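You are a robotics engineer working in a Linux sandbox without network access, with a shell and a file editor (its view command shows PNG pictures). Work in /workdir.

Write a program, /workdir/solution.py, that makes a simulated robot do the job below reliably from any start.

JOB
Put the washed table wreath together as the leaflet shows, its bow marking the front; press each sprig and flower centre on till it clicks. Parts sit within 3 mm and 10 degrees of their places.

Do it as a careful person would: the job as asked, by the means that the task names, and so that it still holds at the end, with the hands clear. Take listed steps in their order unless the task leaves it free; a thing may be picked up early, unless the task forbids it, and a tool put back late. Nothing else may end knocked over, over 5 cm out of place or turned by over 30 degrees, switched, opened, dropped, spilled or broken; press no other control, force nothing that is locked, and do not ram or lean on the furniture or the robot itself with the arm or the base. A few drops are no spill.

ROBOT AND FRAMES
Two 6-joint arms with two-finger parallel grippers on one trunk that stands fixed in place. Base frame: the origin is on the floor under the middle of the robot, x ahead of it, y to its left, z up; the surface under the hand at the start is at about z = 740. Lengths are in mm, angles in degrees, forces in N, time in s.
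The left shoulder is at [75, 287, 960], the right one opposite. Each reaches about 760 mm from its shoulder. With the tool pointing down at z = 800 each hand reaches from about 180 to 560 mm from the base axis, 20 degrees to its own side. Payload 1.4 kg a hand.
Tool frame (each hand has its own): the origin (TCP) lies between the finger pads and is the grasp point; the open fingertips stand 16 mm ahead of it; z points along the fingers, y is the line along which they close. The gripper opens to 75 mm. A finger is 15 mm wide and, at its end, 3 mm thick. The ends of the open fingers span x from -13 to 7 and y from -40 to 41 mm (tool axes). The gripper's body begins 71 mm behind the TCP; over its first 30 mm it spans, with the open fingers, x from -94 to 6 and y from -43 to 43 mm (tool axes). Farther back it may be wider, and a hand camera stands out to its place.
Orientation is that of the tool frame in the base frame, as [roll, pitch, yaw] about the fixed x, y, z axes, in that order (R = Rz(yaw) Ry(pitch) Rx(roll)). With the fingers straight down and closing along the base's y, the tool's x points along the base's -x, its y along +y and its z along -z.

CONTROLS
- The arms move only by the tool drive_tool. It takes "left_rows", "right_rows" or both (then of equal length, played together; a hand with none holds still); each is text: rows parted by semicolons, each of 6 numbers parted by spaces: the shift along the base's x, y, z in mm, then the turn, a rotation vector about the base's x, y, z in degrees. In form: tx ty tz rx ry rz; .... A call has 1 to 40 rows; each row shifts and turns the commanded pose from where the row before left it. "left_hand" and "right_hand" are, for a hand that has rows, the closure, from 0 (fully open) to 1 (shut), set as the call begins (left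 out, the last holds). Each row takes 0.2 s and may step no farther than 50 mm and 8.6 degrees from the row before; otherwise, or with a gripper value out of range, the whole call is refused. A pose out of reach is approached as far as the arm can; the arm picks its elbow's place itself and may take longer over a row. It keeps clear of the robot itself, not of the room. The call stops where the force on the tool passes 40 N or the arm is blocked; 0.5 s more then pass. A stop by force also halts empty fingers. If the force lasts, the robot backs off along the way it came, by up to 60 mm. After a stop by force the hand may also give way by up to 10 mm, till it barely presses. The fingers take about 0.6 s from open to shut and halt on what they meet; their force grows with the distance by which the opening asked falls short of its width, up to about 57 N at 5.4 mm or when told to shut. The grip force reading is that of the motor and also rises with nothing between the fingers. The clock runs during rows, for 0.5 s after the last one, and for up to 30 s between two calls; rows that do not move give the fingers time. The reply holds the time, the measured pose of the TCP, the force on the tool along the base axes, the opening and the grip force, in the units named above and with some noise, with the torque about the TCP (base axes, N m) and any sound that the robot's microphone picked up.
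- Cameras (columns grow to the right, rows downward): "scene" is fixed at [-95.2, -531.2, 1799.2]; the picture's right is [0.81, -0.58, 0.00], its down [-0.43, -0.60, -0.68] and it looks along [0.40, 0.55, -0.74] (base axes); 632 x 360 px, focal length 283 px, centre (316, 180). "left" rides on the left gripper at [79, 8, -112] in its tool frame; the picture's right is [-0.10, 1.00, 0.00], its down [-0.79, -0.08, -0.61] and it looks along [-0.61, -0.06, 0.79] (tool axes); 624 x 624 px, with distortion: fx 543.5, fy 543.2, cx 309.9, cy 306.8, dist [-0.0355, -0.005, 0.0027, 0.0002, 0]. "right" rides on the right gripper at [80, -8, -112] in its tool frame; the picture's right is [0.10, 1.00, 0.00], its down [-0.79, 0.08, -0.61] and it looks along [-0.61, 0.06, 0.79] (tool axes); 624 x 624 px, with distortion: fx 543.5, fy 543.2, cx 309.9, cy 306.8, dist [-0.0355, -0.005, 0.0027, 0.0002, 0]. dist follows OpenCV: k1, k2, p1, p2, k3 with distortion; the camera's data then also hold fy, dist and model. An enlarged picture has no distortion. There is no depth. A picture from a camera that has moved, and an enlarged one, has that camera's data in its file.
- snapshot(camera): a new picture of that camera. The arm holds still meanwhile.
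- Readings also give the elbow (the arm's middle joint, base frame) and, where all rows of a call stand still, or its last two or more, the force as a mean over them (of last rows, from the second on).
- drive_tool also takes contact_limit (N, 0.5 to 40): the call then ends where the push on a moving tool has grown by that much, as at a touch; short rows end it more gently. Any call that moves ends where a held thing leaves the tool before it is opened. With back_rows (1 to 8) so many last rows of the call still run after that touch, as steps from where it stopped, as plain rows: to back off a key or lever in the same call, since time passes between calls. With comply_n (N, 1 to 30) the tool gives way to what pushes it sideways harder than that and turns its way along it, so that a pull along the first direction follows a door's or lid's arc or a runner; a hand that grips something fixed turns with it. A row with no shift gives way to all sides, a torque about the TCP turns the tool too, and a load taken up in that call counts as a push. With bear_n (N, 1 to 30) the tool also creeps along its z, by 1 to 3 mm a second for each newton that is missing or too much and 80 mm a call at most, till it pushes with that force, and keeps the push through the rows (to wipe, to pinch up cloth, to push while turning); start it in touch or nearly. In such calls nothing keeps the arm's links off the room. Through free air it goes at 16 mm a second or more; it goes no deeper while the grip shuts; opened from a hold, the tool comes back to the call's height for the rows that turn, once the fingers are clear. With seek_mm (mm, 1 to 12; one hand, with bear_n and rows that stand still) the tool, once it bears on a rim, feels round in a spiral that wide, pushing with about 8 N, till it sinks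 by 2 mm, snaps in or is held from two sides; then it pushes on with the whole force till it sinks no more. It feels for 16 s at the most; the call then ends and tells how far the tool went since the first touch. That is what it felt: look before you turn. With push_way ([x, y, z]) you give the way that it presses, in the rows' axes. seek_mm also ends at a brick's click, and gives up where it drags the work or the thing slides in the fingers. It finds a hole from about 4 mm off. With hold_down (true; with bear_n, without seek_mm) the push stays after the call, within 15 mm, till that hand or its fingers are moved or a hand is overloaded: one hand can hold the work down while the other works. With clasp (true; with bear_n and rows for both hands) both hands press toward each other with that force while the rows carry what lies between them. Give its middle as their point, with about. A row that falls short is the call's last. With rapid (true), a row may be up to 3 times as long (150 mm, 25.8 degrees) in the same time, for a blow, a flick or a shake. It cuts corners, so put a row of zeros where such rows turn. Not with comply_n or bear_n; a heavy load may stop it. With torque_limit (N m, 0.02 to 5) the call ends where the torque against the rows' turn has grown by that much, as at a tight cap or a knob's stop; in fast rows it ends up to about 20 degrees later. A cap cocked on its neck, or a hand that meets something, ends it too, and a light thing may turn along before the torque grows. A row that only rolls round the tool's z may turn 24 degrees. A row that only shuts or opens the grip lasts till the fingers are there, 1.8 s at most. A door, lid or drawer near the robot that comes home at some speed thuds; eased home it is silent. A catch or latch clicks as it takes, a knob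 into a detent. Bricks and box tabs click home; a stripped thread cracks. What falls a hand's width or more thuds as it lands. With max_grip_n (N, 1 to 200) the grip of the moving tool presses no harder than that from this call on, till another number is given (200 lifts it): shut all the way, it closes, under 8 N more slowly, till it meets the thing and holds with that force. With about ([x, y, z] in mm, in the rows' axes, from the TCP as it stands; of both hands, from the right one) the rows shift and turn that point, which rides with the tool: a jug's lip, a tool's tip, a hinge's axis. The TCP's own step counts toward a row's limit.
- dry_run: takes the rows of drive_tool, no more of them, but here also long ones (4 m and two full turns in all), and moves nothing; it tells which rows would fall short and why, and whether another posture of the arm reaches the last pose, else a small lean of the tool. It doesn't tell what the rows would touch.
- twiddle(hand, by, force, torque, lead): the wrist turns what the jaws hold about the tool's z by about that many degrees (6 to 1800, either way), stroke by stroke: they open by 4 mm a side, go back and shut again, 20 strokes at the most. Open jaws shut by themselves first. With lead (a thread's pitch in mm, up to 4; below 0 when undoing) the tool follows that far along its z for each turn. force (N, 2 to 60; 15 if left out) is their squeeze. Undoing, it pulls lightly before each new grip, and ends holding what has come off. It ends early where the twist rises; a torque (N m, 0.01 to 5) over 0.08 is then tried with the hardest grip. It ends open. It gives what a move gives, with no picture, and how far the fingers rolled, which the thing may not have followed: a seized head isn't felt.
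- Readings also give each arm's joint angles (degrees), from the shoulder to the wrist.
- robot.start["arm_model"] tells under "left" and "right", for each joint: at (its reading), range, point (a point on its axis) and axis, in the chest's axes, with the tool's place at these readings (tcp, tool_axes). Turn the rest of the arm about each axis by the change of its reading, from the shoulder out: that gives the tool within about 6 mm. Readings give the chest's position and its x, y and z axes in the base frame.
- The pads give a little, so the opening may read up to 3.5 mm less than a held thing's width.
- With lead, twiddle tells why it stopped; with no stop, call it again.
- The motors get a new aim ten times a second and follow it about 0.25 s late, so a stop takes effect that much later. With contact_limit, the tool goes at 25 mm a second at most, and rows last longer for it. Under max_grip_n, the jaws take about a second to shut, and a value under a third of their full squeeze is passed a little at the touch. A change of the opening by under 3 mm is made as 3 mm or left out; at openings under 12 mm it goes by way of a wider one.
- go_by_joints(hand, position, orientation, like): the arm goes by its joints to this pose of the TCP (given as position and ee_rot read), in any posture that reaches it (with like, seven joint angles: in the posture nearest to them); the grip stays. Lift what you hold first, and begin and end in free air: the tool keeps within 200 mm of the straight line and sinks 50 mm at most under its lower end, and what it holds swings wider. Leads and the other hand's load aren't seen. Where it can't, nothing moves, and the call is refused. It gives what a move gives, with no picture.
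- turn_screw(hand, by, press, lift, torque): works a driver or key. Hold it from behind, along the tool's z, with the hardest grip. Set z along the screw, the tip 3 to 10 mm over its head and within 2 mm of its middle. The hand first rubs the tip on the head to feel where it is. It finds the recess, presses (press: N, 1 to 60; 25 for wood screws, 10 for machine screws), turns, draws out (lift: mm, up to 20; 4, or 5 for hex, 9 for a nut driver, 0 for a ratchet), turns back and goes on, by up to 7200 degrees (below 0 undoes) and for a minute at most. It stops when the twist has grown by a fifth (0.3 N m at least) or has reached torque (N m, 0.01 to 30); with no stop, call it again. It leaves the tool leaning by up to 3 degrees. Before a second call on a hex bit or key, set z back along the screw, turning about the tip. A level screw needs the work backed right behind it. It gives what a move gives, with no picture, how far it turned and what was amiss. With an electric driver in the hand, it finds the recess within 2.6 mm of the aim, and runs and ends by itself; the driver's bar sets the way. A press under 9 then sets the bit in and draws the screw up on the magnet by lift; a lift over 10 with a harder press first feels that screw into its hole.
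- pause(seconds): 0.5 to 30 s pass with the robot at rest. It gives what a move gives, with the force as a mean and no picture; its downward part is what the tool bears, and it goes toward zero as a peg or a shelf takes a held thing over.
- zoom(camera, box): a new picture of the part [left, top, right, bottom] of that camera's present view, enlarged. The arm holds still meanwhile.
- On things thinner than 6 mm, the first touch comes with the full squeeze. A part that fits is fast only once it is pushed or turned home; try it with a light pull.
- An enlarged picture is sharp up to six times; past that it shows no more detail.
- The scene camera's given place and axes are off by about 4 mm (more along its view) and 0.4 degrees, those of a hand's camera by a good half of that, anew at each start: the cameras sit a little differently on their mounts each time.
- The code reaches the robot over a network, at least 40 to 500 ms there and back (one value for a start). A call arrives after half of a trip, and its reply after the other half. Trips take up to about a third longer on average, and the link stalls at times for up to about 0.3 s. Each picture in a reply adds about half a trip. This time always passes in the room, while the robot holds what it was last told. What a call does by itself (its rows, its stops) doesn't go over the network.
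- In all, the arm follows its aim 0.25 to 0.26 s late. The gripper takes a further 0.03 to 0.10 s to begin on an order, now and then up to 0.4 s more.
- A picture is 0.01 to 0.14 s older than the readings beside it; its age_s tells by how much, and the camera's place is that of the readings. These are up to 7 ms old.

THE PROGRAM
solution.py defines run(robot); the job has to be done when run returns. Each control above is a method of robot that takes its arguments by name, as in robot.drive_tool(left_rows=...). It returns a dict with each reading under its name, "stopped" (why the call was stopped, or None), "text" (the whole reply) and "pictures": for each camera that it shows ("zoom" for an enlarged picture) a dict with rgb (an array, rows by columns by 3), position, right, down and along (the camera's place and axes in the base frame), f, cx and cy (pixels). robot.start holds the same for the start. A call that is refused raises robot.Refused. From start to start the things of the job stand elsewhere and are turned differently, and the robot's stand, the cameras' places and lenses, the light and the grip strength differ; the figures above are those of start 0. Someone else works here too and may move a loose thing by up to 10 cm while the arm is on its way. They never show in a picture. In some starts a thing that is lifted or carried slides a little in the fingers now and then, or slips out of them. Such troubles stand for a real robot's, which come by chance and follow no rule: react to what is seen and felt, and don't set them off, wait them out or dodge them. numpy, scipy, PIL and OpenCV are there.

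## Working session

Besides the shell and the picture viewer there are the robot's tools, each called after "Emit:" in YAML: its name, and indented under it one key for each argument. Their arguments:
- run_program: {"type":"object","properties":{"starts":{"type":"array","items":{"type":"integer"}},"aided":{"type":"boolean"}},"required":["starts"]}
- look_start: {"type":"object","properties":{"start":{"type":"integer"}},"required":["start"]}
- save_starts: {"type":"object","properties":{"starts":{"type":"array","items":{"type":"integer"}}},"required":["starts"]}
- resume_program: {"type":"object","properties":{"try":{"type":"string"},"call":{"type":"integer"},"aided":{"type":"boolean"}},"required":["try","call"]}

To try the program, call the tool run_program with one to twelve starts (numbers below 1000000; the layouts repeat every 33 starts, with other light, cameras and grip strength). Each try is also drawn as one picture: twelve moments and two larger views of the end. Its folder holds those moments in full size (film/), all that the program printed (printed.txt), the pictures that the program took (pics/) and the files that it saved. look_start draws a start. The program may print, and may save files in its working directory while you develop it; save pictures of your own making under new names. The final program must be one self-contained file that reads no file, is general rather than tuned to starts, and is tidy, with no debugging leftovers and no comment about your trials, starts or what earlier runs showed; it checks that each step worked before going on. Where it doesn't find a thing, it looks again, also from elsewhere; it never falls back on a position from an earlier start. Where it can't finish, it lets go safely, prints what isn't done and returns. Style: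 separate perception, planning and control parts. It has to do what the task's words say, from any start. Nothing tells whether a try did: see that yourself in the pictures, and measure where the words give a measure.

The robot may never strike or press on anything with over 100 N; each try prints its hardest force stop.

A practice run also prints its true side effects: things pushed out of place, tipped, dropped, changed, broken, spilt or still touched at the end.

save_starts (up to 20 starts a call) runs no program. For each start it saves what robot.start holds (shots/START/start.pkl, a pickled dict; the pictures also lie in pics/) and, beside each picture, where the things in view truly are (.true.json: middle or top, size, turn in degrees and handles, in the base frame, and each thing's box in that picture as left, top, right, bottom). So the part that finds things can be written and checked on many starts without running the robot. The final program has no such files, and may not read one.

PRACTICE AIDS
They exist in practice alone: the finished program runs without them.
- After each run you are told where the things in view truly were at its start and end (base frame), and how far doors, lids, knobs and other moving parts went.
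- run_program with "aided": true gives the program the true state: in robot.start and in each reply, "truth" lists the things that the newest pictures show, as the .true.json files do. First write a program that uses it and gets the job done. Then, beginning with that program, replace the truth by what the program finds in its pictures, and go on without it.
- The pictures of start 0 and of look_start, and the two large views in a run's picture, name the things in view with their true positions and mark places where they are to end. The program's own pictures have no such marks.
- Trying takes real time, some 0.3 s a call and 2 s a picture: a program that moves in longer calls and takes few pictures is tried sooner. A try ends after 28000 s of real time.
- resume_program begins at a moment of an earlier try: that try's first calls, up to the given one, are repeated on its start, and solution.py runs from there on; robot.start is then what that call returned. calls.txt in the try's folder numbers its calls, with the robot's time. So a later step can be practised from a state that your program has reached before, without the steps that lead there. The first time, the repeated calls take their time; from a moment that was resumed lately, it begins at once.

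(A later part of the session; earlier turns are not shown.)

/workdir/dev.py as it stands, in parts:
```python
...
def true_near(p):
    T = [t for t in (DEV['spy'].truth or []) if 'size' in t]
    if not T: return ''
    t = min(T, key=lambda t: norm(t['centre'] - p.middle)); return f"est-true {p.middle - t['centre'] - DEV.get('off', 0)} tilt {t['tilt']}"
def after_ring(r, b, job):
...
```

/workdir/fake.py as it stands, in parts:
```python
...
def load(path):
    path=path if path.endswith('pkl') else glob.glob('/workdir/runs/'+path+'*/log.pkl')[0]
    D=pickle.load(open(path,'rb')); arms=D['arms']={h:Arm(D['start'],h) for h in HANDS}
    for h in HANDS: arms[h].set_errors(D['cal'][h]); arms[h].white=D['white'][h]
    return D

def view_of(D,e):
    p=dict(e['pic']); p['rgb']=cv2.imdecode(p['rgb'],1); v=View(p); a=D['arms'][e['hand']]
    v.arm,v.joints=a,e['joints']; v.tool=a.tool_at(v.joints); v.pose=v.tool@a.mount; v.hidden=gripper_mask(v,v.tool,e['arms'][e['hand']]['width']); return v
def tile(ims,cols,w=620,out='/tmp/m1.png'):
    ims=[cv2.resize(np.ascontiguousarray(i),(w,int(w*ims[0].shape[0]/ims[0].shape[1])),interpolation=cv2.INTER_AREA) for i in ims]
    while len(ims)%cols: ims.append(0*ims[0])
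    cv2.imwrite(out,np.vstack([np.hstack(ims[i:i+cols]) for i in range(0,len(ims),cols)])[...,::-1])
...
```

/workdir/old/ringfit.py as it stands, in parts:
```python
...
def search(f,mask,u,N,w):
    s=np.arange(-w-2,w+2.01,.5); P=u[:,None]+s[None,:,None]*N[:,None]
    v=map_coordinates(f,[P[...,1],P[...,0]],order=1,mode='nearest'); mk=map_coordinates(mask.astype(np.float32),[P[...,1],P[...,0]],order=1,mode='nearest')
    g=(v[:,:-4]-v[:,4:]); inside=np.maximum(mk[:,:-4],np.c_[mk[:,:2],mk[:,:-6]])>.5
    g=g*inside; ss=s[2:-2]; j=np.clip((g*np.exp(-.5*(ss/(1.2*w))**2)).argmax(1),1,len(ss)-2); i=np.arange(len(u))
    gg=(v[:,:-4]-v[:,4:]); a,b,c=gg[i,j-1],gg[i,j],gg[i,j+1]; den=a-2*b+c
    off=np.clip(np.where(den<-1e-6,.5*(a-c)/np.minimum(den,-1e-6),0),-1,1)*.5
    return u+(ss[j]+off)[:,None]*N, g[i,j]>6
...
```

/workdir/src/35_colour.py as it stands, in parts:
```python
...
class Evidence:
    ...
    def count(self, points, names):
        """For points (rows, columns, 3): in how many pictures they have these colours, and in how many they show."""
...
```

Emit:
run_program:
  starts: [33,34,35,36,37,38,39,40]
  aided: true

```text
start 33: the program ran to its end; ended at 1590 s after 722 calls; force stops 0; side effects: none; picture: runs/018_start33/film.png
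truly, at the start (base frame, mm): wreath ring middle [416.0, 20.0, 779.0], turned -139.0 degrees; plastic flower middle [555.0, -240.0, 758.0], turned -85.0 degrees; plastic flower middle [563.0, -330.0, 758.0], turned -85.0 degrees; plastic flower middle [485.0, -337.0, 758.0], turned -85.0 degrees; plastic flower middle [478.0, -247.0, 758.0], turned -85.0 degrees; battery candle middle [362.0, -246.0, 797.0], turned -85.0 degrees; berry sprig middle [653.0, 287.0, 755.0], turned -1.0 degrees; flower centre middle [570.0, -478.0, 748.0], turned -171.0 degrees; leaf sprig middle [553.0, 293.0, 774.0], turned -16.0 degrees; berry sprig middle [435.0, 260.0, 759.0], turned 80.0 degrees; flower centre middle [453.0, -484.0, 748.0], turned -89.0 degrees; leaf sprig middle [484.0, 349.0, 759.0], turned -44.0 degrees; berry sprig middle [421.0, 310.0, 759.0], turned -13.0 degrees; flower centre middle [349.0, -340.0, 752.0], turned -85.0 degrees; leaf sprig middle [262.0, 481.0, 755.0], turned 147.0 degrees; berry sprig middle [340.0, 360.0, 760.0], turned 94.0 degrees
truly, at the end (base frame, mm): wreath ring middle [407.0, 53.0, 779.0], turned -144.0 degrees; plastic flower middle [555.0, -240.0, 758.0], turned -85.0 degrees; plastic flower middle [563.0, -330.0, 758.0], turned -85.0 degrees; plastic flower middle [478.0, -247.0, 758.0], turned -85.0 degrees; battery candle middle [381.0, 93.0, 778.0], turned 136.0 degrees; berry sprig middle [475.0, -3.0, 797.0], turned -85.0 degrees; leaf sprig middle [324.0, 21.0, 797.0], turned -69.0 degrees; berry sprig middle [351.0, -16.0, 797.0], turned 141.0 degrees; leaf sprig middle [145.0, 95.0, 61.0], turned 172.0 degrees; berry sprig middle [462.0, 121.0, 797.0], turned 141.0 degrees; flower centre middle [349.0, -340.0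, 752.0], turned -85.0 degrees; leaf sprig middle [111.0, 203.0, 61.0], turned -124.0 degrees; berry sprig middle [338.0, 108.0, 797.0], turned 73.0 degrees; flower centre middle [346.0, -434.0, 748.0], turned -46.0 degrees; leaf sprig middle [489.0, 84.0, 797.0], turned -95.0 degrees; white drying tray middle [451.0, -294.0, 750.0], turned -85.0 degrees
EXC                                                                   ^^^^^^^^^^^^^^^^^^^^^^^^^^^^^^
SystemError: dev guard

cpu 86 wall 1773 views 146 calls 722 [1, 4, 2, 0, 0]

start 34: the program ran to its end; ended at 1280 s after 585 calls; force stops 0; side effects: wr eye3 is still touched; picture: runs/018_start34/film.png
truly, at the start (base frame, mm): wreath ring middle [411.0, -46.0, 779.0], turned 101.0 degrees; plastic flower middle [553.0, -270.0, 758.0], turned -90.0 degrees; plastic flower middle [553.0, -360.0, 758.0], turned -90.0 degrees; plastic flower middle [475.0, -360.0, 758.0], turned -90.0 degrees; plastic flower middle [475.0, -270.0, 758.0], turned -90.0 degrees; battery candle middle [326.0, -273.0, 797.0], turned -143.0 degrees; berry sprig middle [553.0, 377.0, 774.0], turned -90.0 degrees; flower centre middle [613.0, -315.0, 748.0], turned 65.0 degrees; leaf sprig middle [680.0, 297.0, 756.0], turned 144.0 degrees; berry sprig middle [474.0, 331.0, 759.0], turned -33.0 degrees; flower centre middle [600.0, -445.0, 748.0], turned 165.0 degrees; leaf sprig middle [443.0, 257.0, 759.0], turned -4.0 degrees; berry sprig middle [526.0, 249.0, 759.0], turned 162.0 degrees; flower centre middle [402.0, -375.0, 752.0], turned 42.0 degrees; leaf sprig middle [337.0, 293.0, 774.0], turned -154.0 degrees; flower centre middle [446.0, -465.0, 748.0], turned -2.0 degrees
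truly, at the end (base frame, mm): wreath ring middle [409.0, -47.0, 779.0], turned 101.0 degrees; plastic flower middle [459.0, 26.0, 806.0], turned -110.0 degrees; plastic flower middle [482.0, -97.0, 806.0], turned -12.0 degrees; plastic flower middle [360.0, -120.0, 806.0], turned -88.0 degrees; plastic flower middle [337.0, 3.0, 806.0], turned -49.0 degrees; battery candle middle [408.0, -46.0, 803.0], turned -147.0 degrees; berry sprig middle [330.0, -85.0, 797.0], turned -155.0 degrees; flower centre middle [613.0, -315.0, 748.0], turned 65.0 degrees; leaf sprig middle [497.0, -54.0, 797.0], turned 161.0 degrees; berry sprig middle [371.0, 32.0, 797.0], turned 86.0 degrees; flower centre middle [600.0, -445.0, 748.0], turned 165.0 degrees; leaf sprig middle [416.0, 41.0, 797.0], turned 10.0 degrees; berry sprig middle [489.0, -9.0, 797.0], turned -49.0 degrees; flower centre middle [359.0, -121.0, 874.0], turned 103.0 degrees; leaf sprig middle [322.0, -40.0, 797.0], turned 174.0 degrees; berry sprig middle [447.0, -126.0, 797.0], turned 116.0 degrees
EXC  raise NoWay(f"no spare spot found for a {arm.held.kind} part")
<run_path>.NoWay: no spare spot found for a centre part

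cpu 64 wall 1403 views 139 calls 585 [1, 4, 4, 4, 0]

start 35: the program ran to its end; ended at 2009 s after 865 calls; force stops 0; side effects: none; picture: runs/018_start35/film.png
truly, at the start (base frame, mm): wreath ring middle [512.0, 45.0, 779.0], turned 162.0 degrees; plastic flower middle [603.0, -220.0, 758.0], turned -90.0 degrees; plastic flower middle [603.0, -310.0, 758.0], turned -90.0 degrees; plastic flower middle [525.0, -310.0, 758.0], turned -90.0 degrees; plastic flower middle [525.0, -220.0, 758.0], turned -90.0 degrees; battery candle middle [408.0, -188.0, 797.0], turned -28.0 degrees; berry sprig middle [709.0, 360.0, 756.0], turned -155.0 degrees; flower centre middle [415.0, -436.0, 748.0], turned -169.0 degrees; leaf sprig middle [593.0, 388.0, 759.0], turned 165.0 degrees; berry sprig middle [559.0, 306.0, 759.0], turned 99.0 degrees; flower centre middle [429.0, -259.0, 752.0], turned 94.0 degrees; leaf sprig middle [539.0, 393.0, 759.0], turned -34.0 degrees; berry sprig middle [488.0, 310.0, 759.0], turned 142.0 degrees; flower centre middle [655.0, -274.0, 748.0], turned -69.0 degrees; leaf sprig middle [353.0, 512.0, 756.0], turned 138.0 degrees; berry sprig middle [398.0, 356.0, 759.0], turned 113.0 degrees
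truly, at the end (base frame, mm): wreath ring middle [503.0, 48.0, 779.0], turned 167.0 degrees; plastic flower middle [456.0, 122.0, 806.0], turned -58.0 degrees; plastic flower middle [578.0, 95.0, 806.0], turned -47.0 degrees; plastic flower middle [551.0, -26.0, 806.0], turned -56.0 degrees; plastic flower middle [429.0, 1.0, 806.0], turned 2.0 degrees; battery candle middle [503.0, 48.0, 803.0], turned 5.0 degrees; berry sprig middle [591.0, 52.0, 797.0], turned 152.0 degrees; flower centre middle [429.0, 1.0, 816.0], turned -108.0 degrees; leaf sprig middle [463.0, -30.0, 797.0], turned 106.0 degrees; berry sprig middle [507.0, -40.0, 797.0], turned 62.0 degrees; flower centre middle [428.0, -256.0, 752.0], turned 94.0 degrees; leaf sprig middle [544.0, 126.0, 797.0], turned 151.0 degrees; berry sprig middle [415.0, 44.0, 797.0], turned 35.0 degrees; flower centre middle [655.0, -274.0, 748.0], turned -69.0 degrees; leaf sprig middle [581.0, 7.0, 797.0], turned 166.0 degrees; berry sprig middle [499.0, 136.0, 797.0], turned 122.0 degrees
EXC                                                                   ^^^^^^^^^^^^^^^^^^^^^^^^^^^^^^
SystemError: dev guard

cpu 63 wall 1966 views 150 calls 865 [1, 4, 4, 4, 1]

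start 36: the program ran to its end; ended at 968 s after 388 calls; force stops 0; side effects: wr base on the floor; wr dark2 on the floor; wr dark3 on the floor; wr dark4 on the floor; wr candle on the floor; picture: runs/018_start36/film.png
truly, at the start (base frame, mm): wreath ring middle [472.0, 174.0, 779.0], turned -108.0 degrees; plastic flower middle [607.0, -108.0, 758.0], turned -88.0 degrees; plastic flower middle [611.0, -198.0, 758.0], turned -88.0 degrees; plastic flower middle [533.0, -201.0, 758.0], turned -88.0 degrees; plastic flower middle [529.0, -111.0, 758.0], turned -88.0 degrees; battery candle middle [400.0, -88.0, 797.0], turned -56.0 degrees; berry sprig middle [705.0, 455.0, 756.0], turned -172.0 degrees; leaf sprig middle [621.0, 432.0, 759.0], turned 163.0 degrees; berry sprig middle [520.0, 427.0, 759.0], turned 63.0 degrees; flower centre middle [495.0, -296.0, 748.0], turned -119.0 degrees; leaf sprig middle [570.0, 516.0, 759.0], turned 15.0 degrees; berry sprig middle [459.0, 443.0, 774.0], turned 132.0 degrees; leaf sprig middle [369.0, 580.0, 774.0], turned -91.0 degrees; berry sprig middle [387.0, 527.0, 774.0], turned -117.0 degrees; flower centre middle [443.0, -234.0, 752.0], turned 6.0 degrees; leaf sprig middle [473.0, 517.0, 760.0], turned 139.0 degrees
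truly, at the end (base frame, mm): plastic flower middle [607.0, -108.0, 758.0], turned -88.0 degrees; plastic flower middle [610.0, -198.0, 758.0], turned -88.0 degrees; plastic flower middle [532.0, -201.0, 758.0], turned -88.0 degrees; plastic flower middle [529.0, -111.0, 758.0], turned -88.0 degrees; battery candle middle [-550.0, 1333.0, 25.0], turned -101.0 degrees; berry sprig middle [363.0, 6.0, 770.0], turned -102.0 degrees; flower centre middle [633.0, -296.0, 748.0], turned 120.0 degrees; leaf sprig middle [629.0, 437.0, 759.0], turned 164.0 degrees; leaf sprig middle [578.0, 520.0, 759.0], turned 17.0 degrees; leaf sprig middle [377.0, 628.0, 755.0], turned 85.0 degrees; leaf sprig middle [481.0, 520.0, 760.0], turned 139.0 degrees; white drying tray middle [501.0, -157.0, 750.0], turned -88.0 degrees; wreath leaflet middle [833.0, 156.0, 873.0], turned -103.0 degrees; white drying tray middle [504.0, 488.0, 748.0], turned -89.0 degrees
EXC                                                                   ^^^^^^^^^^^^^^^^^^^^^^^^^^^^^^
SystemError: dev guard

cpu 57 wall 1061 views 110 calls 388 [1, 3, 0, 0, 0]

start 37: the program ran to its end; ended at 2176 s after 927 calls; force stops 0; side effects: none; picture: runs/018_start37/film.png
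truly, at the start (base frame, mm): wreath ring middle [434.0, -33.0, 779.0], turned -99.0 degrees; plastic flower middle [553.0, -320.0, 758.0], turned -90.0 degrees; plastic flower middle [553.0, -410.0, 758.0], turned -90.0 degrees; plastic flower middle [475.0, -410.0, 758.0], turned -90.0 degrees; plastic flower middle [475.0, -320.0, 758.0], turned -90.0 degrees; battery candle middle [329.0, -323.0, 797.0], turned 126.0 degrees; berry sprig middle [553.0, 327.0, 774.0], turned -90.0 degrees; flower centre middle [413.0, -326.0, 752.0], turned -161.0 degrees; leaf sprig middle [574.0, 254.0, 760.0], turned 165.0 degrees; berry sprig middle [517.0, 250.0, 759.0], turned 172.0 degrees; leaf sprig middle [481.0, 327.0, 774.0], turned 95.0 degrees; berry sprig middle [425.0, 282.0, 759.0], turned 87.0 degrees; leaf sprig middle [337.0, 243.0, 774.0], turned -154.0 degrees; berry sprig middle [383.0, 334.0, 759.0], turned -2.0 degrees; leaf sprig middle [473.0, 211.0, 759.0], turned 65.0 degrees; white drying tray middle [445.0, 285.0, 748.0], turned -90.0 degrees
truly, at the end (base frame, mm): wreath ring middle [433.0, -33.0, 779.0], turned -100.0 degrees; plastic flower middle [360.0, -83.0, 806.0], turned 17.0 degrees; plastic flower middle [382.0, 40.0, 806.0], turned -41.0 degrees; plastic flower middle [505.0, 17.0, 806.0], turned -7.0 degrees; plastic flower middle [483.0, -105.0, 806.0], turned -56.0 degrees; battery candle middle [433.0, -33.0, 803.0], turned 161.0 degrees; berry sprig middle [345.0, -40.0, 797.0], turned -146.0 degrees; flower centre middle [274.0, -80.0, 748.0], turned -70.0 degrees; leaf sprig middle [353.0, 5.0, 797.0], turned 116.0 degrees; berry sprig middle [440.0, -121.0, 797.0], turned 5.0 degrees; flower centre middle [438.0,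 -502.0, 748.0], turned -166.0 degrees; leaf sprig middle [395.0, -113.0, 797.0], turned 40.0 degrees; berry sprig middle [425.0, 55.0, 797.0], turned 154.0 degrees; flower centre middle [271.0, -35.0, 748.0], turned -24.0 degrees; leaf sprig middle [470.0, 46.0, 797.0], turned -165.0 degrees; berry sprig middle [520.0, -26.0, 797.0], turned -145.0 degrees
EXC                                                                   ^^^^^^^^^^^^^^^^^^^^^^^^^^^^^^
SystemError: dev guard

cpu 88 wall 2169 views 154 calls 927 [1, 4, 4, 4, 0]

start 38: the program ran to its end; ended at 1931 s after 895 calls; force stops 0; side effects: none; picture: runs/018_start38/film.png
truly, at the start (base frame, mm): wreath ring middle [494.0, 82.0, 779.0], turned 91.0 degrees; plastic flower middle [592.0, -205.0, 758.0], turned -92.0 degrees; plastic flower middle [590.0, -295.0, 758.0], turned -92.0 degrees; plastic flower middle [512.0, -293.0, 758.0], turned -92.0 degrees; plastic flower middle [514.0, -203.0, 758.0], turned -92.0 degrees; battery candle middle [368.0, -233.0, 797.0], turned -74.0 degrees; berry sprig middle [598.0, 430.0, 774.0], turned -89.0 degrees; flower centre middle [406.0, -366.0, 748.0], turned -31.0 degrees; leaf sprig middle [662.0, 356.0, 755.0], turned 7.0 degrees; berry sprig middle [560.0, 326.0, 759.0], turned -87.0 degrees; flower centre middle [662.0, -275.0, 748.0], turned -9.0 degrees; leaf sprig middle [526.0, 428.0, 774.0], turned 96.0 degrees; berry sprig middle [465.0, 321.0, 759.0], turned -78.0 degrees; flower centre middle [659.0, -343.0, 748.0], turned 170.0 degrees; leaf sprig middle [390.0, 388.0, 759.0], turned 34.0 degrees; berry sprig middle [389.0, 447.0, 760.0], turned -65.0 degrees
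truly, at the end (base frame, mm): wreath ring middle [494.0, 79.0, 779.0], turned 91.0 degrees; plastic flower middle [554.0, 142.0, 806.0], turned -65.0 degrees; plastic flower middle [430.0, 140.0, 806.0], turned -46.0 degrees; plastic flower middle [433.0, 15.0, 806.0], turned -106.0 degrees; plastic flower middle [557.0, 18.0, 806.0], turned -80.0 degrees; battery candle middle [495.0, 79.0, 803.0], turned -42.0 degrees; berry sprig middle [469.0, 163.0, 797.0], turned -117.0 degrees; flower centre middle [432.0, 15.0, 817.0], turned 108.0 degrees; leaf sprig middle [579.0, 58.0, 797.0], turned 61.0 degrees; berry sprig middle [518.0, -6.0, 797.0], turned -104.0 degrees; flower centre middle [557.0, 18.0, 816.0], turned 21.0 degrees; leaf sprig middle [514.0, 164.0, 797.0], turned 67.0 degrees; berry sprig middle [578.0, 103.0, 797.0], turned 21.0 degrees; flower centre middle [554.0, 142.0, 816.0], turned -116.0 degrees; leaf sprig middle [473.0, -7.0, 797.0], turned 165.0 degrees; berry sprig middle [409.0, 54.0, 797.0], turned 31.0 degrees
cpu 79 wall 1978 views 175 calls 895 [1, 4, 4, 4, 4]

start 39: the program ran to its end; ended at 1086 s after 490 calls; force stops 0; side effects: wr flower1 is still touched; picture: runs/018_start39/film.png
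truly, at the start (base frame, mm): wreath ring middle [425.0, 88.0, 779.0], turned -11.0 degrees; plastic flower middle [474.0, -208.0, 758.0], turned -89.0 degrees; plastic flower middle [476.0, -298.0, 758.0], turned -89.0 degrees; plastic flower middle [398.0, -300.0, 758.0], turned -89.0 degrees; plastic flower middle [396.0, -210.0, 758.0], turned -89.0 degrees; battery candle middle [281.0, -202.0, 797.0], turned -89.0 degrees; berry sprig middle [498.0, 450.0, 760.0], turned 9.0 degrees; flower centre middle [359.0, -401.0, 748.0], turned 43.0 degrees; berry sprig middle [444.0, 313.0, 760.0], turned 45.0 degrees; leaf sprig middle [425.0, 391.0, 760.0], turned 157.0 degrees; berry sprig middle [376.0, 305.0, 760.0], turned -12.0 degrees; leaf sprig middle [287.0, 343.0, 774.0], turned -154.0 degrees; berry sprig middle [267.0, 471.0, 760.0], turned -92.0 degrees; flower centre middle [348.0, -233.0, 752.0], turned 157.0 degrees; leaf sprig middle [359.0, 427.0, 774.0], turned -43.0 degrees; white drying tray middle [395.0, 385.0, 748.0], turned -90.0 degrees
truly, at the end (base frame, mm): wreath ring middle [424.0, 88.0, 779.0], turned -11.0 degrees; plastic flower middle [469.0, -211.0, 822.0], turned -98.0 degrees; plastic flower middle [473.0, -300.0, 758.0], turned -89.0 degrees; plastic flower middle [473.0, 15.0, 806.0], turned -55.0 degrees; plastic flower middle [351.0, 39.0, 806.0], turned 4.0 degrees; battery candle middle [424.0, 88.0, 803.0], turned -55.0 degrees; berry sprig middle [512.0, 94.0, 797.0], turned 33.0 degrees; flower centre middle [359.0, -401.0, 748.0], turned 43.0 degrees; leaf sprig middle [463.0, 167.0, 797.0], turned 32.0 degrees; berry sprig middle [336.0, 82.0, 797.0], turned 109.0 degrees; leaf sprig middle [503.0, 49.0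, 797.0], turned 123.0 degrees; berry sprig middle [418.0, 176.0, 797.0], turned -120.0 degrees; leaf sprig middle [345.0, 127.0, 797.0], turned 93.0 degrees; berry sprig middle [430.0, 0.0, 797.0], turned 126.0 degrees; flower centre middle [347.0, -235.0, 752.0], turned 157.0 degrees; leaf sprig middle [385.0, 9.0, 797.0], turned -114.0 degrees
EXC  raise NoWay(f"no spare spot found for a {arm.held.kind} part")
<run_path>.NoWay: no spare spot found for a purple part

cpu 59 wall 1190 views 118 calls 490 [1, 4, 4, 2, 0]

start 40: the program ran to its end; ended at 280 s after 124 calls; force stops 0; side effects: wr candle is still touched; picture: runs/018_start40/film.png
truly, at the start (base frame, mm): wreath ring middle [380.0, -10.0, 779.0], turned 110.0 degrees; plastic flower middle [492.0, -345.0, 758.0], turned -87.0 degrees; plastic flower middle [414.0, -350.0, 758.0], turned -87.0 degrees; plastic flower middle [409.0, -260.0, 758.0], turned -87.0 degrees; battery candle middle [302.0, -253.0, 797.0], turned 86.0 degrees; berry sprig middle [497.0, 368.0, 774.0], turned -92.0 degrees; flower centre middle [322.0, -401.0, 752.0], turned -33.0 degrees; leaf sprig middle [570.0, 296.0, 756.0], turned 103.0 degrees; berry sprig middle [477.0, 291.0, 760.0], turned -10.0 degrees; leaf sprig middle [407.0, 332.0, 759.0], turned -89.0 degrees; berry sprig middle [366.0, 257.0, 759.0], turned 143.0 degrees; flower centre middle [286.0, -460.0, 748.0], turned 127.0 degrees; leaf sprig middle [278.0, 293.0, 774.0], turned -156.0 degrees; berry sprig middle [286.0, 348.0, 759.0], turned -43.0 degrees; leaf sprig middle [353.0, 374.0, 774.0], turned -45.0 degrees; white drying tray middle [382.0, -306.0, 750.0], turned -87.0 degrees
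truly, at the end (base frame, mm): wreath ring middle [362.0, -16.0, 779.0], turned 103.0 degrees; plastic flower middle [492.0, -345.0, 758.0], turned -87.0 degrees; plastic flower middle [414.0, -350.0, 758.0], turned -87.0 degrees; battery candle middle [298.0, -91.0, 870.0], turned 138.0 degrees; berry sprig middle [497.0, 368.0, 774.0], turned -92.0 degrees; flower centre middle [322.0, -401.0, 752.0], turned -33.0 degrees; leaf sprig middle [570.0, 296.0, 756.0], turned 103.0 degrees; berry sprig middle [477.0, 291.0, 760.0], turned -10.0 degrees; leaf sprig middle [407.0, 332.0, 759.0], turned -89.0 degrees; flower centre middle [286.0, -460.0, 748.0], turned 127.0 degrees; leaf sprig middle [278.0, 293.0, 774.0], turned -156.0 degrees; berry sprig middle [286.0, 348.0, 759.0], turned -43.0 degrees; leaf sprig middle [353.0, 374.0, 774.0], turned -45.0 degrees; white drying tray middle [387.0, 330.0, 748.0], turned -92.0 degrees; white drying tray middle [382.0, -306.0, 750.0], turned -87.0 degrees
EXC k.py", line 53, in _answer
Refused: row 1 steps farther than a row can; nothing moved

cpu 15 wall 352 views 36 calls 123 [0, 0, 0, 0, 0]
```

```bash
cd /workdir && cut -c1-330 runs/018_start36/notes.txt | sed 's/est-true//g' | sed -n 1,75p
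```

```text
ring [478.8 168.8] 161.8 off [ 6.8 -5.2  0. ]
survey 69 {'candle': 1, 'berry': 4, 'leaf': 4, 'purple': 2, 'pink': 2, 'centre': 4} trays 2 room 151
ERRAND 69 t166 candle [402.2 -93.1 796.7] up l h64p30 c1 o65 [] l c4 
   look True [ 2.4 -1.   0.1]  [-2.2 -0.9 -0.1] tilt 0
   pick 78 True w 48.4 [0.5 0.  0.3]
   inhand 84 0.93  [ 0.6 -1.2 -2. ] tilt 2 ->  [ 0.7 -1.1  0.1] tilt 2 [-1.4  0.3 -1.6] 0.5
   aim 84 True (0, 0) (3, np.float64(0.87)) dseat [ 0.1 -0.9]
   engage 89 True [-3.6 0.9 11.4]f1 [-1.6 0.7 12.1]f-2 [-0.2 0. 13.3]f0 [ 0.3 -0.2 7.5]f-1
   press 92 True [0.2 0.1 0.4]f2 [-0.8 0.8 -0.6]f4 [ 1.7 -0.3 1.4]f-3
ERRAND 96 t231 berry [396.9 523.6 774.8] up l h49p15 c0 o47 [] l c3 
   look True [0.9 0.4 0.8]  [3.9 2.2 1.6] tilt 0
   pick 105 True w 30.4 [3.1 0.  1. ]
   inhand 112 0.62  [0.1 0.7 0.9] tilt 1 ->  [-0.3  0.7  0.7] tilt 1 [ 0.7 -0.3 -0. ] 0.5
   aim 112 True (1, 0) (3, np.float64(0.82)) dseat [-0.1  0.6]
   engage 116 True [ 1.8 -0.1 14. ]f0 [-0.4 0.2 14. ]f1 [-0.5 -0.9 6.5]f0
   press 120 True [-1.1 -0.9 0.4]f3 [-1.6 -1.  0.1]f11 [-2.5 -1. -1.1]f22* [-0. -0.5 -0.7]f-3
ERRAND 124 t292 berry [467.9 438.1 774.6] up l h49p15 c0 o47 [] l c3 
   look True [-0.3  0.8 -0.6]  [ 1.8  1.1 -0. ] tilt 0
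   pick 133 True w 30.4 [ 1.8  0.  -0.6]
   inhand 137 0.54  [0.1 0.3 0.2] tilt 1 ->  [0.4 0.5 0.9] tilt 1 [-0.9  0.2 -0.5] 1.0
   aim 137 True (1, 3) (2, np.float64(0.74)) dseat [0.4 0.4]
   engage 142 True [-2.1 0.1 13.3]f0 [-0.7 -0.9 13.9]f1 [-0.3 0.6 14.2]f0 [-0.4 -0.5 7.2]f0
   press 146 True [-0.7 -0.6 0.5]f2 [-1.3 -0.6 -0.2]f10 [-2.3 -0.9 -1.2]f20* [-0.1 -0.1 -0.7]f-3
ERRAND 150 t345 berry [527.1 424.5 759.2] ly l h49p-45 c1 o47 [] l c6 
   look True [ 1.3 -0.3  0.9]  [1.6 2.3 1.1] tilt 90
   pick 159 True w 29.9 [ 0.8  0.  -0.5]
   inhand 162 0.5  [ 3.1 -1.1  2.8] tilt 1 ->  [ 2.7 -1.5  2.3] tilt 1 [-0.7 -0.  -0. ] 0.1
   aim 162 True (1, 2) (1, np.float64(0.49)) dseat [ 1.5 -1.4]
   engage 170 True [-1.2 -0.4 12.9]f0 [-0.8 0.5 13.7]f1 [ 0.3 -0.5 12. ]f3 [ 1. -0.6 14.8]f1 [ 3.3 -1.1 13.7]f3 [-1. -2.2 13.1]f0 [-0.2 -1.7 7.6]f2
   press 174 True [ 0.2 -1.5 2.3]f2 [-2.4 -2.3 -0.3]f11 [-4.5 -1.2 -2.8]f20* [ 0.5 -1.8 1. ]f-3
ERRAND 178 t410 berry [712.9 449.5 755.8] ly l h49p-45 c0 o47 ['h22p-120', 'h49p15'] l c3 
   look True [4.9 2.7 1.7]  [6.  2.3 1.5] tilt 90
   pick 188 True w 30.7 [ 0.2  0.  -0.4]
   inhand 192 0.41  [-0.9 -0.6 -0.8] tilt 122 ->  [-0.5  0.4 -0.1] tilt 122 [-1.4  0.9 -0.5] 1.0
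   handed 198 w 30.7 [-3.8  0.  -1.9]
   inhand 202 0.63  [-1.1  0.3  0.3] tilt 98 ->  [-1.4 -0.1  0.1] tilt 98 [-1.2 -0.3  1.8] 4.6
   handed 208 w 30.7 [ 0.1  0.  -1.8]
   inhand 214 0.57  [-1.3  0.2  3.5] tilt 9 ->  [-3.2  0.9  0.9] tilt 9 [3.3 0.2 1.9] 1.3
   aim 214 True (1, 1) (3, np.float64(0.73)) dseat [-1.   0.2]
   engage 218 True [-0.9 0.3 14.3]f0 [-0.1 0.1 14.5]f0 [0.5 0.2 7.1]f0
   press 224 False [0.4 1. 2.3]f3 [-1.2 1.  1.4]f12 [-2.3 1.5 0.2]f21 [-4.1 2.1 -0.9]f24 [-6.7 4.7 -6.5]f27 [0.6 0.6 1. ]f1
   aim 233 False (1, 1) (3, np.float64(0.07)) dseat [0. 0.]
      ! call 235 ['look_over', 'pictures_from', 'try_to_go'] {'heard': 'thud, thud, thud, thud'}
   XX 242 find_ring_again NoWay the ring wasn't found again
   set_down 248 [318.8  -1.2 740. ] [0. 0. 1.]
ERRAND 248 t587 berry [318.8  -1.2 770.5] up r h49p30 c0 o47 [] r c3 
   look False [17.1 -6.2  0.1]  [0.1 2.8 0.6] tilt 0
ERRAND 253 t603 berry [335.9  -7.4 770.6] up r h49p45 c1 o47 [] r c3 
   look True [-0.2 -0.3  1.7]  [-0.1  2.5  2.3] tilt 0
   pick 262 True w 30.4 [ 1.3  0.  -1.2]
   aim 266 False (1, 1) (2, np.float64(0.02)) dseat [0. 0.]
   XX 275 find_ring_again NoWay the ring wasn't found again
   set_down 280 [368.8  -1.2 740. ] [0. 0. 1.]
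ERRAND 280 t673 berry [368.8  -1.2 770.5] up r h49p45 c0 o47 [] r c3 
   look True [1.  2.  2.9]  [-0.   3.   3.4] tilt 0
   pick 289 True w 30.4 [ 1.   0.  -1.1]
   aim 293 False (1, 1) (2, np.float64(0.02)) dseat [0. 0.]
   XX 302 find_ring_again NoWay the ring wasn't found again
   set_down 307 [368.8  -1.2 740. ] [0. 0. 1.]
ERRAND 307 t747 berry [368.8  -1.2 770.5] up r h49p45 c0 o47 [] r c3 
   look True [1.2 3.4 3. ]  [0.2 2.4 3.5] tilt 0
   pick 316 True w 30.4 [ 1.4  0.  -0.3]
   aim 320 False (1, 1) (2, np.float64(0.03)) dseat [0. 0.]
   XX 329 find_ring_again NoWay the ring wasn't found again
   set_down 334 [368.8  -1.2 740. ] [0. 0. 1.]
ERRAND 334 t820 berry [368.8  -1.2 770.5] up r h49p45 c0 o47 [] r c3 
   look True [1.7 4.1 2.6]  [-0.3  3.1  3.1] tilt 0
   pick 343 True w 30.4 [ 1.5  0.  -1. ]
   aim 347 False (1, 1) (2, np.float64(0.02)) dseat [0. 0.]
   XX 356 find_ring_again NoWay the ring wasn't found again
   set_down 361 [368.8  -1.2 740. ] [0. 0. 1.]
ERRAND 361 t894 berry [368.8  -1.2 770.5] up r h49p45 c0 o47 [] r c3 
   look True [1.5 5.1 2.8]  [0.5 3.1 3.3] tilt 0
   pick 370 True w 30.4 [ 1.2  0.  -0.4]
   aim 374 False (1, 1) (2, np.float64(0.03)) dseat [0. 0.]
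```

```bash
cd /workdir && cat > /tmp/vs.py <<'E'
import sys;sys.path.insert(0,'/workdir')
from fake import *
D=load(sys.argv[1]); a,b=int(sys.argv[2]),int(sys.argv[3]); w=int(sys.argv[4]) if len(sys.argv)>4 else 400
ims=[]
for e in D['views']:
    if a<=e['n']<=b:
        im=cv2.resize(view_of(D,e).rgb,(w,w),interpolation=cv2.INTER_AREA); im=np.clip(255*(im/255.)**0.75,0,255).astype(np.uint8); cv2.putText(im,f"{e['n']} {e['hand']} {e['who']}",(4,14),0,0.45,(255,0,0)); ims.append(im)
tile(ims,min(len(ims),1240//w),w)
E
python3 /tmp/vs.py 018_start36 209 233; python3 - <<'E'
import pickle
D=pickle.load(open('/workdir/runs/018_start36/log.pkl','rb'))
for n,name,r in D['calls'][217:236]:
    if name=='drive_tool': print(n,r['time_s'],r['left_position'],r['left_force'],r['left_width'],r.get('heard'))
E
```

```text
218 512.3 [471.6, 93.1, 826.1] [-4.3, 3.4, 0.1] 30.7 None
219 513.7 [471.5, 93.8, 821.3] [0.6, 0.6, 3.2] 30.7 None
220 515.0 [470.1, 93.8, 820.5] [0.4, 0.3, 11.5] 30.7 None
221 516.6 [469.2, 94.1, 819.4] [-4.4, 2.8, 20.9] 30.7 None
222 517.7 [467.6, 94.7, 818.4] [-1.1, 0.0, 24.2] 30.7 None
223 519.2 [465.7, 96.8, 813.2] [-4.9, 2.6, 27.3] 30.7 None
224 521.3 [471.7, 93.3, 820.1] [-5.4, 3.3, 0.6] 30.7 None
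225 523.7 [467.1, 94.1, 850.9] [-5.2, 3.6, -5.0] 30.7 None
226 528.3 [465.5, 94.6, 852.0] [-0.8, 0.6, -4.1] 30.7 None
227 530.3 [464.7, 93.4, 856.2] [-1.9, 0.6, -3.2] 30.7 None
228 531.9 [468.1, 88.9, 871.7] [4.7, -3.1, -5.3] 30.7 None
230 536.6 [468.1, 88.8, 872.1] [5.1, -2.4, -3.8] 30.7 None
232 540.4 [468.1, 88.9, 872.6] [4.7, -2.4, -4.3] 30.7 None
234 545.5 [267.2, 299.1, 985.8] [2.0, -1.7, -2.8] 30.7 None
235 554.0 [261.2, 308.0, 994.8] [0.8, -1.0, 1.3] 30.7 thud, thud, thud, thud
```

View /tmp/m1.png

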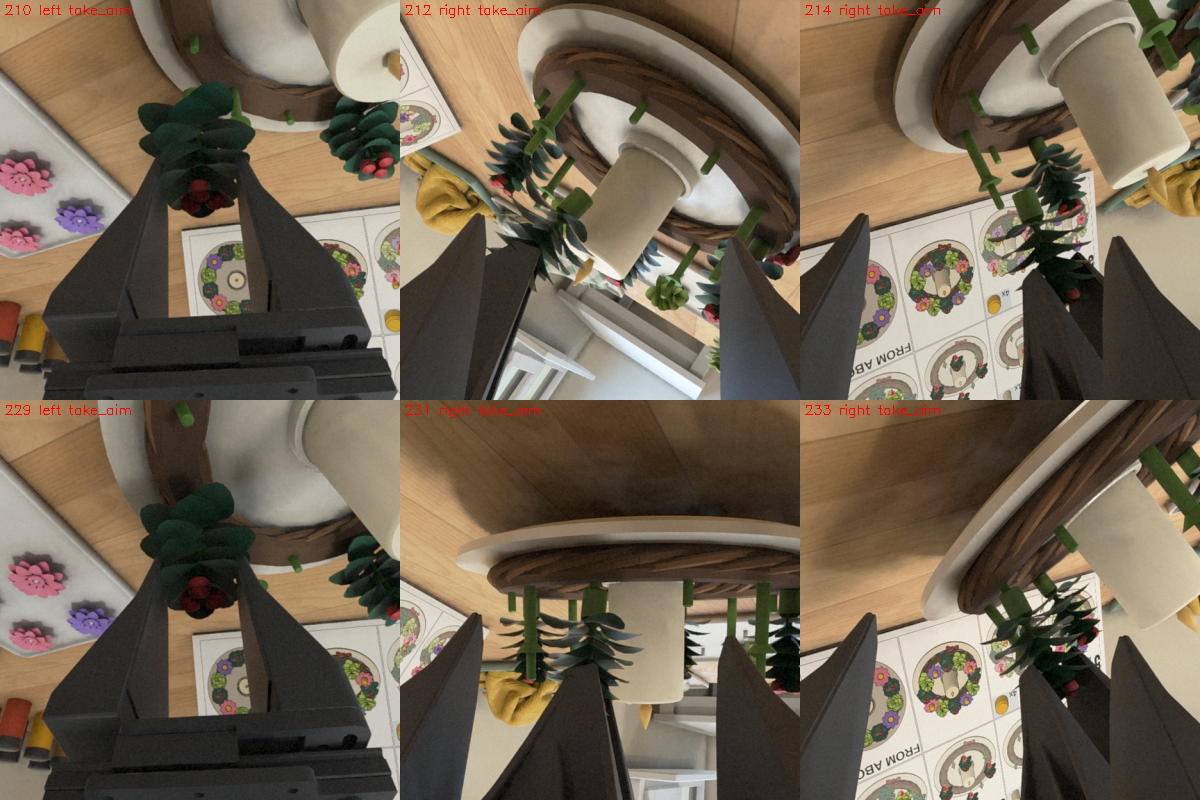

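```bash
cd /workdir && cut -c1-420 runs/018_start40/notes.txt | sed 's/est-true//g' | head -30; python3 /tmp/vs.py 018_start40 78 110 300
```

```text
ring [388.6  -9.2] 19.8 off [8.6 0.8 0. ]
survey 68 {'candle': 1, 'berry': 4, 'leaf': 4, 'purple': 2, 'pink': 2, 'centre': 4} trays 2 room 220
ERRAND 68 t153 candle [ 310.1 -253.2  794. ] up r h64p15 c0 o65 [] r c3 
   look True [ 1.1 -0.   1.6]  [ 0.6 -1.  -1.3] tilt 0
   pick 78 True w 48.2 [-3.1  0.  -1.5]
   inhand 84 0.66  [ 0.5 -0.4 30.2] tilt 2 ->  [ 1.   0.6 31.1] tilt 2 [-0.   1.2 -1. ] 1.7
   aim 84 True (0, 0) (3, np.float64(0.85)) dseat [-5.5  9.6]
      ! call 101 ['fit_on', 'engage'] {'stopped in row 4 (right hand)': 'the arm was blocked; the commanded pose is now the measured one'}
   engage 117 False [ 6.1 3.2 40.3]f12 [ 7.1 9.3 30. ]f13 [ 7.  9.1 29.6]f15 [ 6.2 9.8 29. ]f21 [ 6.8 8.9 29.2]f19 [ 6.7 8.8 28.7]f20 [ 7.  8.6 28.3]f24 [ 5.6 7.2 23.8]f28 [ 6.3 7.3 25.4]f26 [ 5.5 6.8 23.6]f26 [ 5.7 6. 23.4]f28 [ 4.2 4.7 20.1]f32 [ 3.7 5.3 20. ]f30 [ 3.9 3.9 19.6]f30 [ 2.6 4.5 18.8]f32 [ 4.4 7.7 28. ]f4 [ 5.4 6.4 26.8]f9 [ 5.1 7.5 26.6]f11 [ 5.9 7.1 26.3]f14 [ 5.4 7.7 26.1]f20 [ 5.9 6.5 25.9]f18 [ 5.
   XX 122 take_aim NoWay the right arm didn't get where it was sent
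1752, in follow
    reply = self.drive(arm, rows, opening, **options)
  File "solution.py", line 1740, in drive
    reply = self.robot.drive_tool(**{arm.hand + "_rows": ";".join(rows)}, **options)
  File "solution.py", line 2154, in call
    r = getattr(s.robot, name)(**kw); s.n += 1; s.last = r; DEV['time'] = r.get('time_s', DEV.get('time', 0))
           ~~~~~~~~~~~~^^
Refused: row 1 steps farther than a row can; nothing moved
```

View /tmp/m1.png

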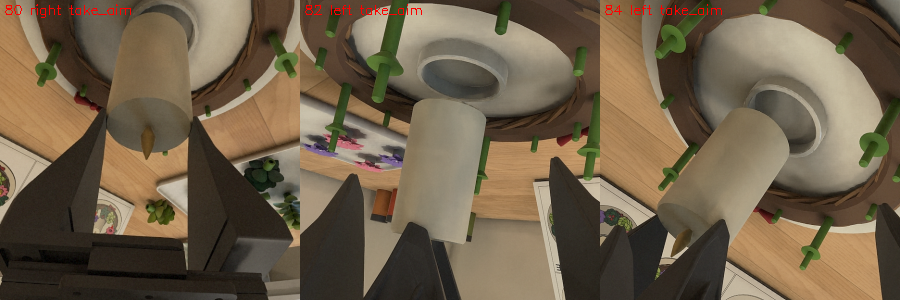

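```bash
cd /workdir && cat > /tmp/sumr.py <<'E'
import sys,re,glob
for run in sys.argv[1:]:
    L=open(glob.glob('/workdir/runs/'+run+'*/notes.txt')[0]).read().split('\n'); print('==',run); err=None
    for l in L:
        l=re.sub(r' +',' ',l.replace('est-true','').replace('np.float64','')); show=False
        if l.startswith('ERRAND'): err=l; show='STAGE' in l and 0
        elif l.startswith(' inhand'):
            v=re.findall(r'\[([^\]]*)\]',l); w=float(l.split()[2])
            show=w<0.35 or (len(v)>1 and max(abs(float(x)) for x in v[0].split()+v[1].split())>5)
        elif l.startswith(' aim'): show='False' in l or float(re.search(r'\(\d, \(?([\d.]+)\)?\) d',l).group(1))<0.55
        elif l.startswith(' engage'): show='False' in l or l.count('[')>7
        elif l.startswith(' press'): show='False' in l or l.count('[')>4
        elif l.startswith((' look',' pick')): show='False' in l
        elif l.startswith((' !',' XX','search','REFIND','survey',' set_down')): show=True
        if show:
            if err: print(err[7:120]); err=None
            print('  ',l[:200] if not l.startswith(' engage') else l[:20]+str(l.count('['))+' '+l[-70:])
E
python3 /tmp/sumr.py 018_start33 018_start39
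```

```text
== 018_start33
   survey 68 {'candle': 1, 'berry': 4, 'leaf': 4, 'purple': 2, 'pink': 2, 'centre': 4} trays 2 room 216
94 t212 berry [421.5 311.2 759.6] ly l h22p120 c2 o47 ['h49p45'] r c3 
    ! call 132 ['press', 'bear_down'] {'heard': 'snap', 'stopped in row 7 (right hand)': 'the arm was blocked; the commanded pose is now the measured one'}
172 t380 berry [653.4 284. 755.9] ly l h22p-75 c7 o41 ['h49p15'] r c3 
    pick 176 False w 74.9 False
216 t480 berry [657.7 287. 755.2] ly l h30p0L-90 c5 o75.0 ['h22p120', 'h49p45'] l c3 
    aim 254 True (1, 2) (2, (0.48)) dseat [ 0.8 -0.3]
    engage 263 True [-08  1.5 -0. 15.6]f2 [ 1.1 -0.1 10.4]f3 [-0.7 1.9 13.5]f0 [-0.1 0.3 7.5]f0
270 t596 leaf [555.6 290.6 775. ] up l h49p15 c0 o47 [] l c3 
    aim 286 True (2, 0) (3, (0.46)) dseat [-0.9 0.3]
298 t653 leaf [411.3 377.6 774.9] up l h49p15 c0 o47 [] l c3 
    look False [ 5.6 1.1 -15. ] [-67.1 29. 0.9] tilt 90
302 t665 leaf [416.9 378.8 759.9] ly l h22p-90 c1 o47 ['h49p15'] r c3 
    look False [-2.5 1.1 14.8] [-69.5 30.1 15.8] tilt 90
306 t674 leaf [414.5 379.9 774.8] up l h49p30 c2 o47 [] l c3 
    inhand 320 0.66 [ 33.8 -35.6 65.4] tilt 0 -> [ 32.9 -33.9 64.8] tilt 0 [ 3.3 1.7 -1.3] 3.6
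332 t730 leaf [262.6 485.5 754.8] ly l h49p75 c0 o47 ['h22p-120', 'h49p0'] l c3 
    inhand 370 0.58 [1.5 0.4 2.8] tilt 1 -> [-7.7 3.8 0.9] tilt 1 [1.9 0.2 0.9] 15.0
    engage 383 True [ 112 0.6 -1.2 13.9]f0 [ 0.9 -1.2 13.5]f3 [-0.9 1.4 13.9]f1 [-1.7 2.3 8.1]f1
    press 390 False [-1.2 2.3 7.6]f6 [0.4 1.9 5. ]f12 [0.9 1.5 3. ]f22 [1.3 1.5 2.2]f24 [1.6 1.5 1.3]f29 [ 0.4 1.7 -2.5]f33 [-2.1 1.3 6.9]f2
    inhand 396 0.54 [-2.7 -8.4 2.8] tilt 14 -> [-2.1 -6.6 2.5] tilt 14 [-3.2 -0.2 -0.6] 2.6
    engage 406 True [-19  [-1. -1.6 14.6]f3 [-1. -1.9 14.2]f6 [ 0.1 1.8 13. ]f0 [0.3 1.2 7.6]f2
    press 413 False [0.5 0.5 7.1]f6 [0.2 2.3 4.8]f14 [-1.4 3.8 2.2]f23 [-2.3 4.4 1. ]f26 [-4.3 5.7 -3.3]f30 [-4.4 6.1 -4.1]f32 [0.8 0.7 7.3]f2
    inhand 418 0.56 [-1.8 -6.1 3.4] tilt 16 -> [-2. -5.9 2.6] tilt 16 [0. 0.3 0.8] 0.6
    aim 418 True (2, 3) (2, (0.46)) dseat [-0.7 4.2]
    press 429 False [0.4 0.8 6.3]f6 [0.2 2.7 3.9]f13 [-0.1 3.2 2.1]f22 [-2. 4.8 0.1]f26 [-4.2 5.6 -3.8]f29 [-4.1 6.5 -4.7]f33 [0.8 0.4 6.4]f2
    aim 437 False (2, 3) (2, (0.05)) dseat [0. 0.]
   REFIND 444 [-6.4 14.8] -0.6
    XX 444 run_errand NoWay a leaf part didn't go on
    ! call 448 ['set_down', 'withdraw', 'withdraw', 'grip'] {'heard': 'thud, thud'}
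    set_down 450 [236. 79.8 740. ] [0. 0. 1.]
450 t999 leaf [236. 79.8 770.5] up l h49p0 c0 o47 [] l c3 
    XX 454 close_look Moved a leaf part is no longer where it was seen
   search 462 [236. 79.8 770.5] {'leaf': 1, 'purple': 2, 'pink': 2, 'centre': 4} missing {'leaf': 1}
462 t1018 leaf [485.5 349.1 758.7] ly l h49p-45 c1 o47 ['h22p-120', 'h49p0'] l c3 
    inhand 496 0.52 [0.4 1.4 2.3] tilt 3 -> [-6.4 3.9 3.1] tilt 3 [-2.5 0.1 -2.4] 18.7
    engage 529 False [ 32 .1 15. ]f9 [-0.8 -0.3 15. ]f10 [-1.5 -1.6 15. ]f10 [-0.9 -1.2 14.4]f12
    inhand 536 0.56 [-2.6 -6.1 4.6] tilt 18 -> [-1.8 -5.7 2.1] tilt 18 [-1.6 -0.9 2.1] 0.8
    aim 536 True (2, 3) (2, (0.52)) dseat [-0.6 -0.8]
    engage 553 True [ 016 3. 0.7 13.6]f2 [ 2.8 -0.4 13.1]f4 [-0.6 -2.5 14.3]f0 [-2.5 -4.7 8.2]f0
    press 560 False [-3.7 -6.3 2.1]f2 [-4.3 -4.5 -1.4]f10 [-4.5 -3.5 -3.1]f19 [-4.6 -2.9 -4. ]f23 [-6.2 -1.8 -5.9]f26 [ -6.7 3.5 -12.5]f29 [ 0. -4.8 1.9]f0
    aim 565 True (2, 3) (2, (0.43)) dseat [0.3 0.6]
    press 575 False [ 3.4 -1.3 2. ]f2 [ 3.3 -0.1 -3.2]f9 [ 3.4 0.8 -5. ]f18 [ 3.4 1.6 -5.7]f21 [ 0.9 2.3 -7.7]f26 [ 0.3 -2.7 1.3]f0
    aim 580 True (2, 3) (2, (0.46)) dseat [0.2 0.7]
    press 590 False [-0.6 -0.8 1.7]f2 [-3.6 0.7 -3.5]f8 [-3.5 2.1 -5. ]f19 [-3.7 2.7 -5.9]f22 [-6.1 3.6 -7.5]f26 [-0.3 -1.3 1.3]f-0
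    XX 591 run_errand NoWay a leaf part didn't go on
    set_down 596 [266. 169.8 740. ] [0. 0. 1.]
596 t1295 leaf [266. 169.8 770.5] up r h49p15 c0 o47 [] r c3 
    XX 600 close_look NoWay the right arm didn't get where it was sent
600 t1306 leaf [266. 169.8 770.5] up r h49p30 c1 o47 [] r c3 
    look False [ 21.8 -1. -15.3] [ 2.8 -0. 0.2] tilt 90
605 t1317 leaf [287.8 168.7 755.2] ly l h49p90 c2 o47 ['h22p-120', 'h49p0'] l c3 
    inhand 643 0.73 [ 1.6 -0.1 2.7] tilt 1 -> [-10.1 4.1 2.5] tilt 1 [ 6.9 -0.4 -0.3] 10.5
    press 658 False [ 3.1 -0.1 3.5]f4 [ 4.6 -0.5 1.7]f13 [ 5. -0.8 -0.1]f21 [ 5.4 -0.7 -0.7]f25 [ 5.6 -0.4 -1.4]f29 [ 4.9 0.2 -4.6]f33 [3.1 0.1 4.5]f-1
    aim 663 False (2, 3) (2, (0.36)) dseat [0. 0.]
   REFIND 670 [1. 1.6] -0.3
    inhand 675 0.59 [-5.3 -8.4 4.4] tilt 10 -> [-3.9 -7.4 2.7] tilt 10 [-3.6 -1.1 1. ] 3.4
    press 688 False [ 0.5 -3.5 7.5]f7 [ 0.7 -2. 5.5]f14 [ 0.5 -0.7 3.3]f22 [-0.7 -0.1 2.2]f26 [-2.4 0.7 -0.6]f29 [-3.4 1.5 -3.1]f34 [ 0.4 -3.8 7.5]f2
    aim 696 False (2, 3) (2, (0.09)) dseat [0. 0.]
   REFIND 703 [-0.8 15.6] -2.3
    XX 703 run_errand NoWay a leaf part didn't go on
    ! call 707 ['set_down', 'withdraw', 'withdraw', 'grip'] {'heard': 'thud'}
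    set_down 709 [236. 79.8 740. ] [0. 0. 1.]
709 t1569 leaf [236. 79.8 770.5] up l h49p0 c0 o47 [] l c3 
    XX 713 close_look Moved a leaf part is no longer where it was seen
   search 722 [236. 79.8 770.5] {'purple': 2, 'pink': 2, 'centre': 4} missing {'leaf': 2}
== 018_start39
   survey 69 {'candle': 1, 'berry': 4, 'leaf': 4, 'purple': 2, 'pink': 2, 'centre': 4} trays 2 room 318
96 t228 berry [438.3 323.5 759.6] ly l h22p120 c4 o41 ['h49p45'] r c3 
    look False [ 6.1 21.4 13.6] [-3.2 -3.5 14.1] tilt 90
100 t242 berry [444.4 344.9 773.1] up l h49p0 c1 o47 [] l c3 
    look False [ 3.2 7.2 -12.3] [0. 3.8 1.8] tilt 90
104 t254 berry [447.6 352.1 760.8] ly l h22p135 c7 o41 ['h49p15'] r c3 
    inhand 118 0.4 [ 4.2 -5. 5.8] tilt 43 -> [ 1.3 -0.5 1.9] tilt 43 [ 5.9 0.1 -3.2] 5.4
227 t521 berry [490.2 458.9 759.2] ly l h49p105 c3 o41 ['h22p-150', 'h49p30'] l c3 
    inhand 261 0.49 [0.5 0.5 6.4] tilt 1 -> [0.8 1.2 0.2] tilt 1 [4.1 1.5 4.8] 2.5
274 t630 leaf [348.8 436. 775.2] up l h49p30 c0 o47 [] l c3 
    inhand 290 0.68 [-44.1 6.3 61.4] tilt 0 -> [-45. 7. 61.3] tilt 0 [ 1.1 0. -0.5] 0.1
    aim 290 True (2, 3) (3, (0.43)) dseat [-0.2 -0.2]
303 t695 leaf [587.4 375.5 768.7] up l h49p30 c0 o47 [] l c3 
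    look False [ 10.1 -3.9 -12. ] [-2.1 2.2 0.6] tilt 90
307 t708 leaf [278.3 351.7 774.5] up l h49p0 c0 o47 [] l c3 
    inhand 322 0.61 [-0.3 -5.9 0.2] tilt 3 -> [ 0.4 -1.7 0.2] tilt 3 [ 3.8 -0.1 -0. ] 0.9
335 t760 leaf [411.6 399.5 760.6] ly l h22p-105 c0 o47 ['h49p45'] r c3 
    ! call 367 ['press', 'bear_down'] {'heard': 'snap', 'stopped in row 7 (right hand)': 'the arm was blocked; the commanded pose is now the measured one'}
372 t838 leaf [597.5 371.5 756.6] ly l h22p-90 c2 o47 ['h49p45'] r c9 
    engage 410 True [ 18 5 -0.9 14.1]f-1 [-0.2 0.1 13.2]f2 [ 2.1 0.2 14.6]f1 [ 2.6 -1.6 6.8]f-0
    ! call 413 ['press', 'bear_down'] {'heard': 'snap', 'stopped in row 6 (right hand)': 'the arm was blocked; the commanded pose is now the measured one'}
418 t936 pink [ 391.3 -204.1 757.3] up r h-1p10 c0 o63 [] r c3 
    engage 442 True [-28 .5 16.5]f-0 [-0.4 -1.4 17.4]f-1 [ 0.3 0.3 17.1]f-0 [ 1.1 -1.5 10.5]f-1
449 t1001 purple [ 394.6 -294.5 756.9] up r h-0p20 c1 o63 [] r c3 
    engage 471 True [-28 .4 0.6 16.9]f0 [ 1.4 0.6 16.8]f-1 [ 1.2 0.2 17.8]f-0 [ 1.2 0. 10.2]f-0
478 t1057 purple [ 470.5 -202.1 756.9] up r h-0p30 c1 o63 [] r c4 
    XX 490 take_aim NoWay the right arm didn't get where it was sent
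    XX 490 free_hands NoWay no spare spot found for a purple part
```

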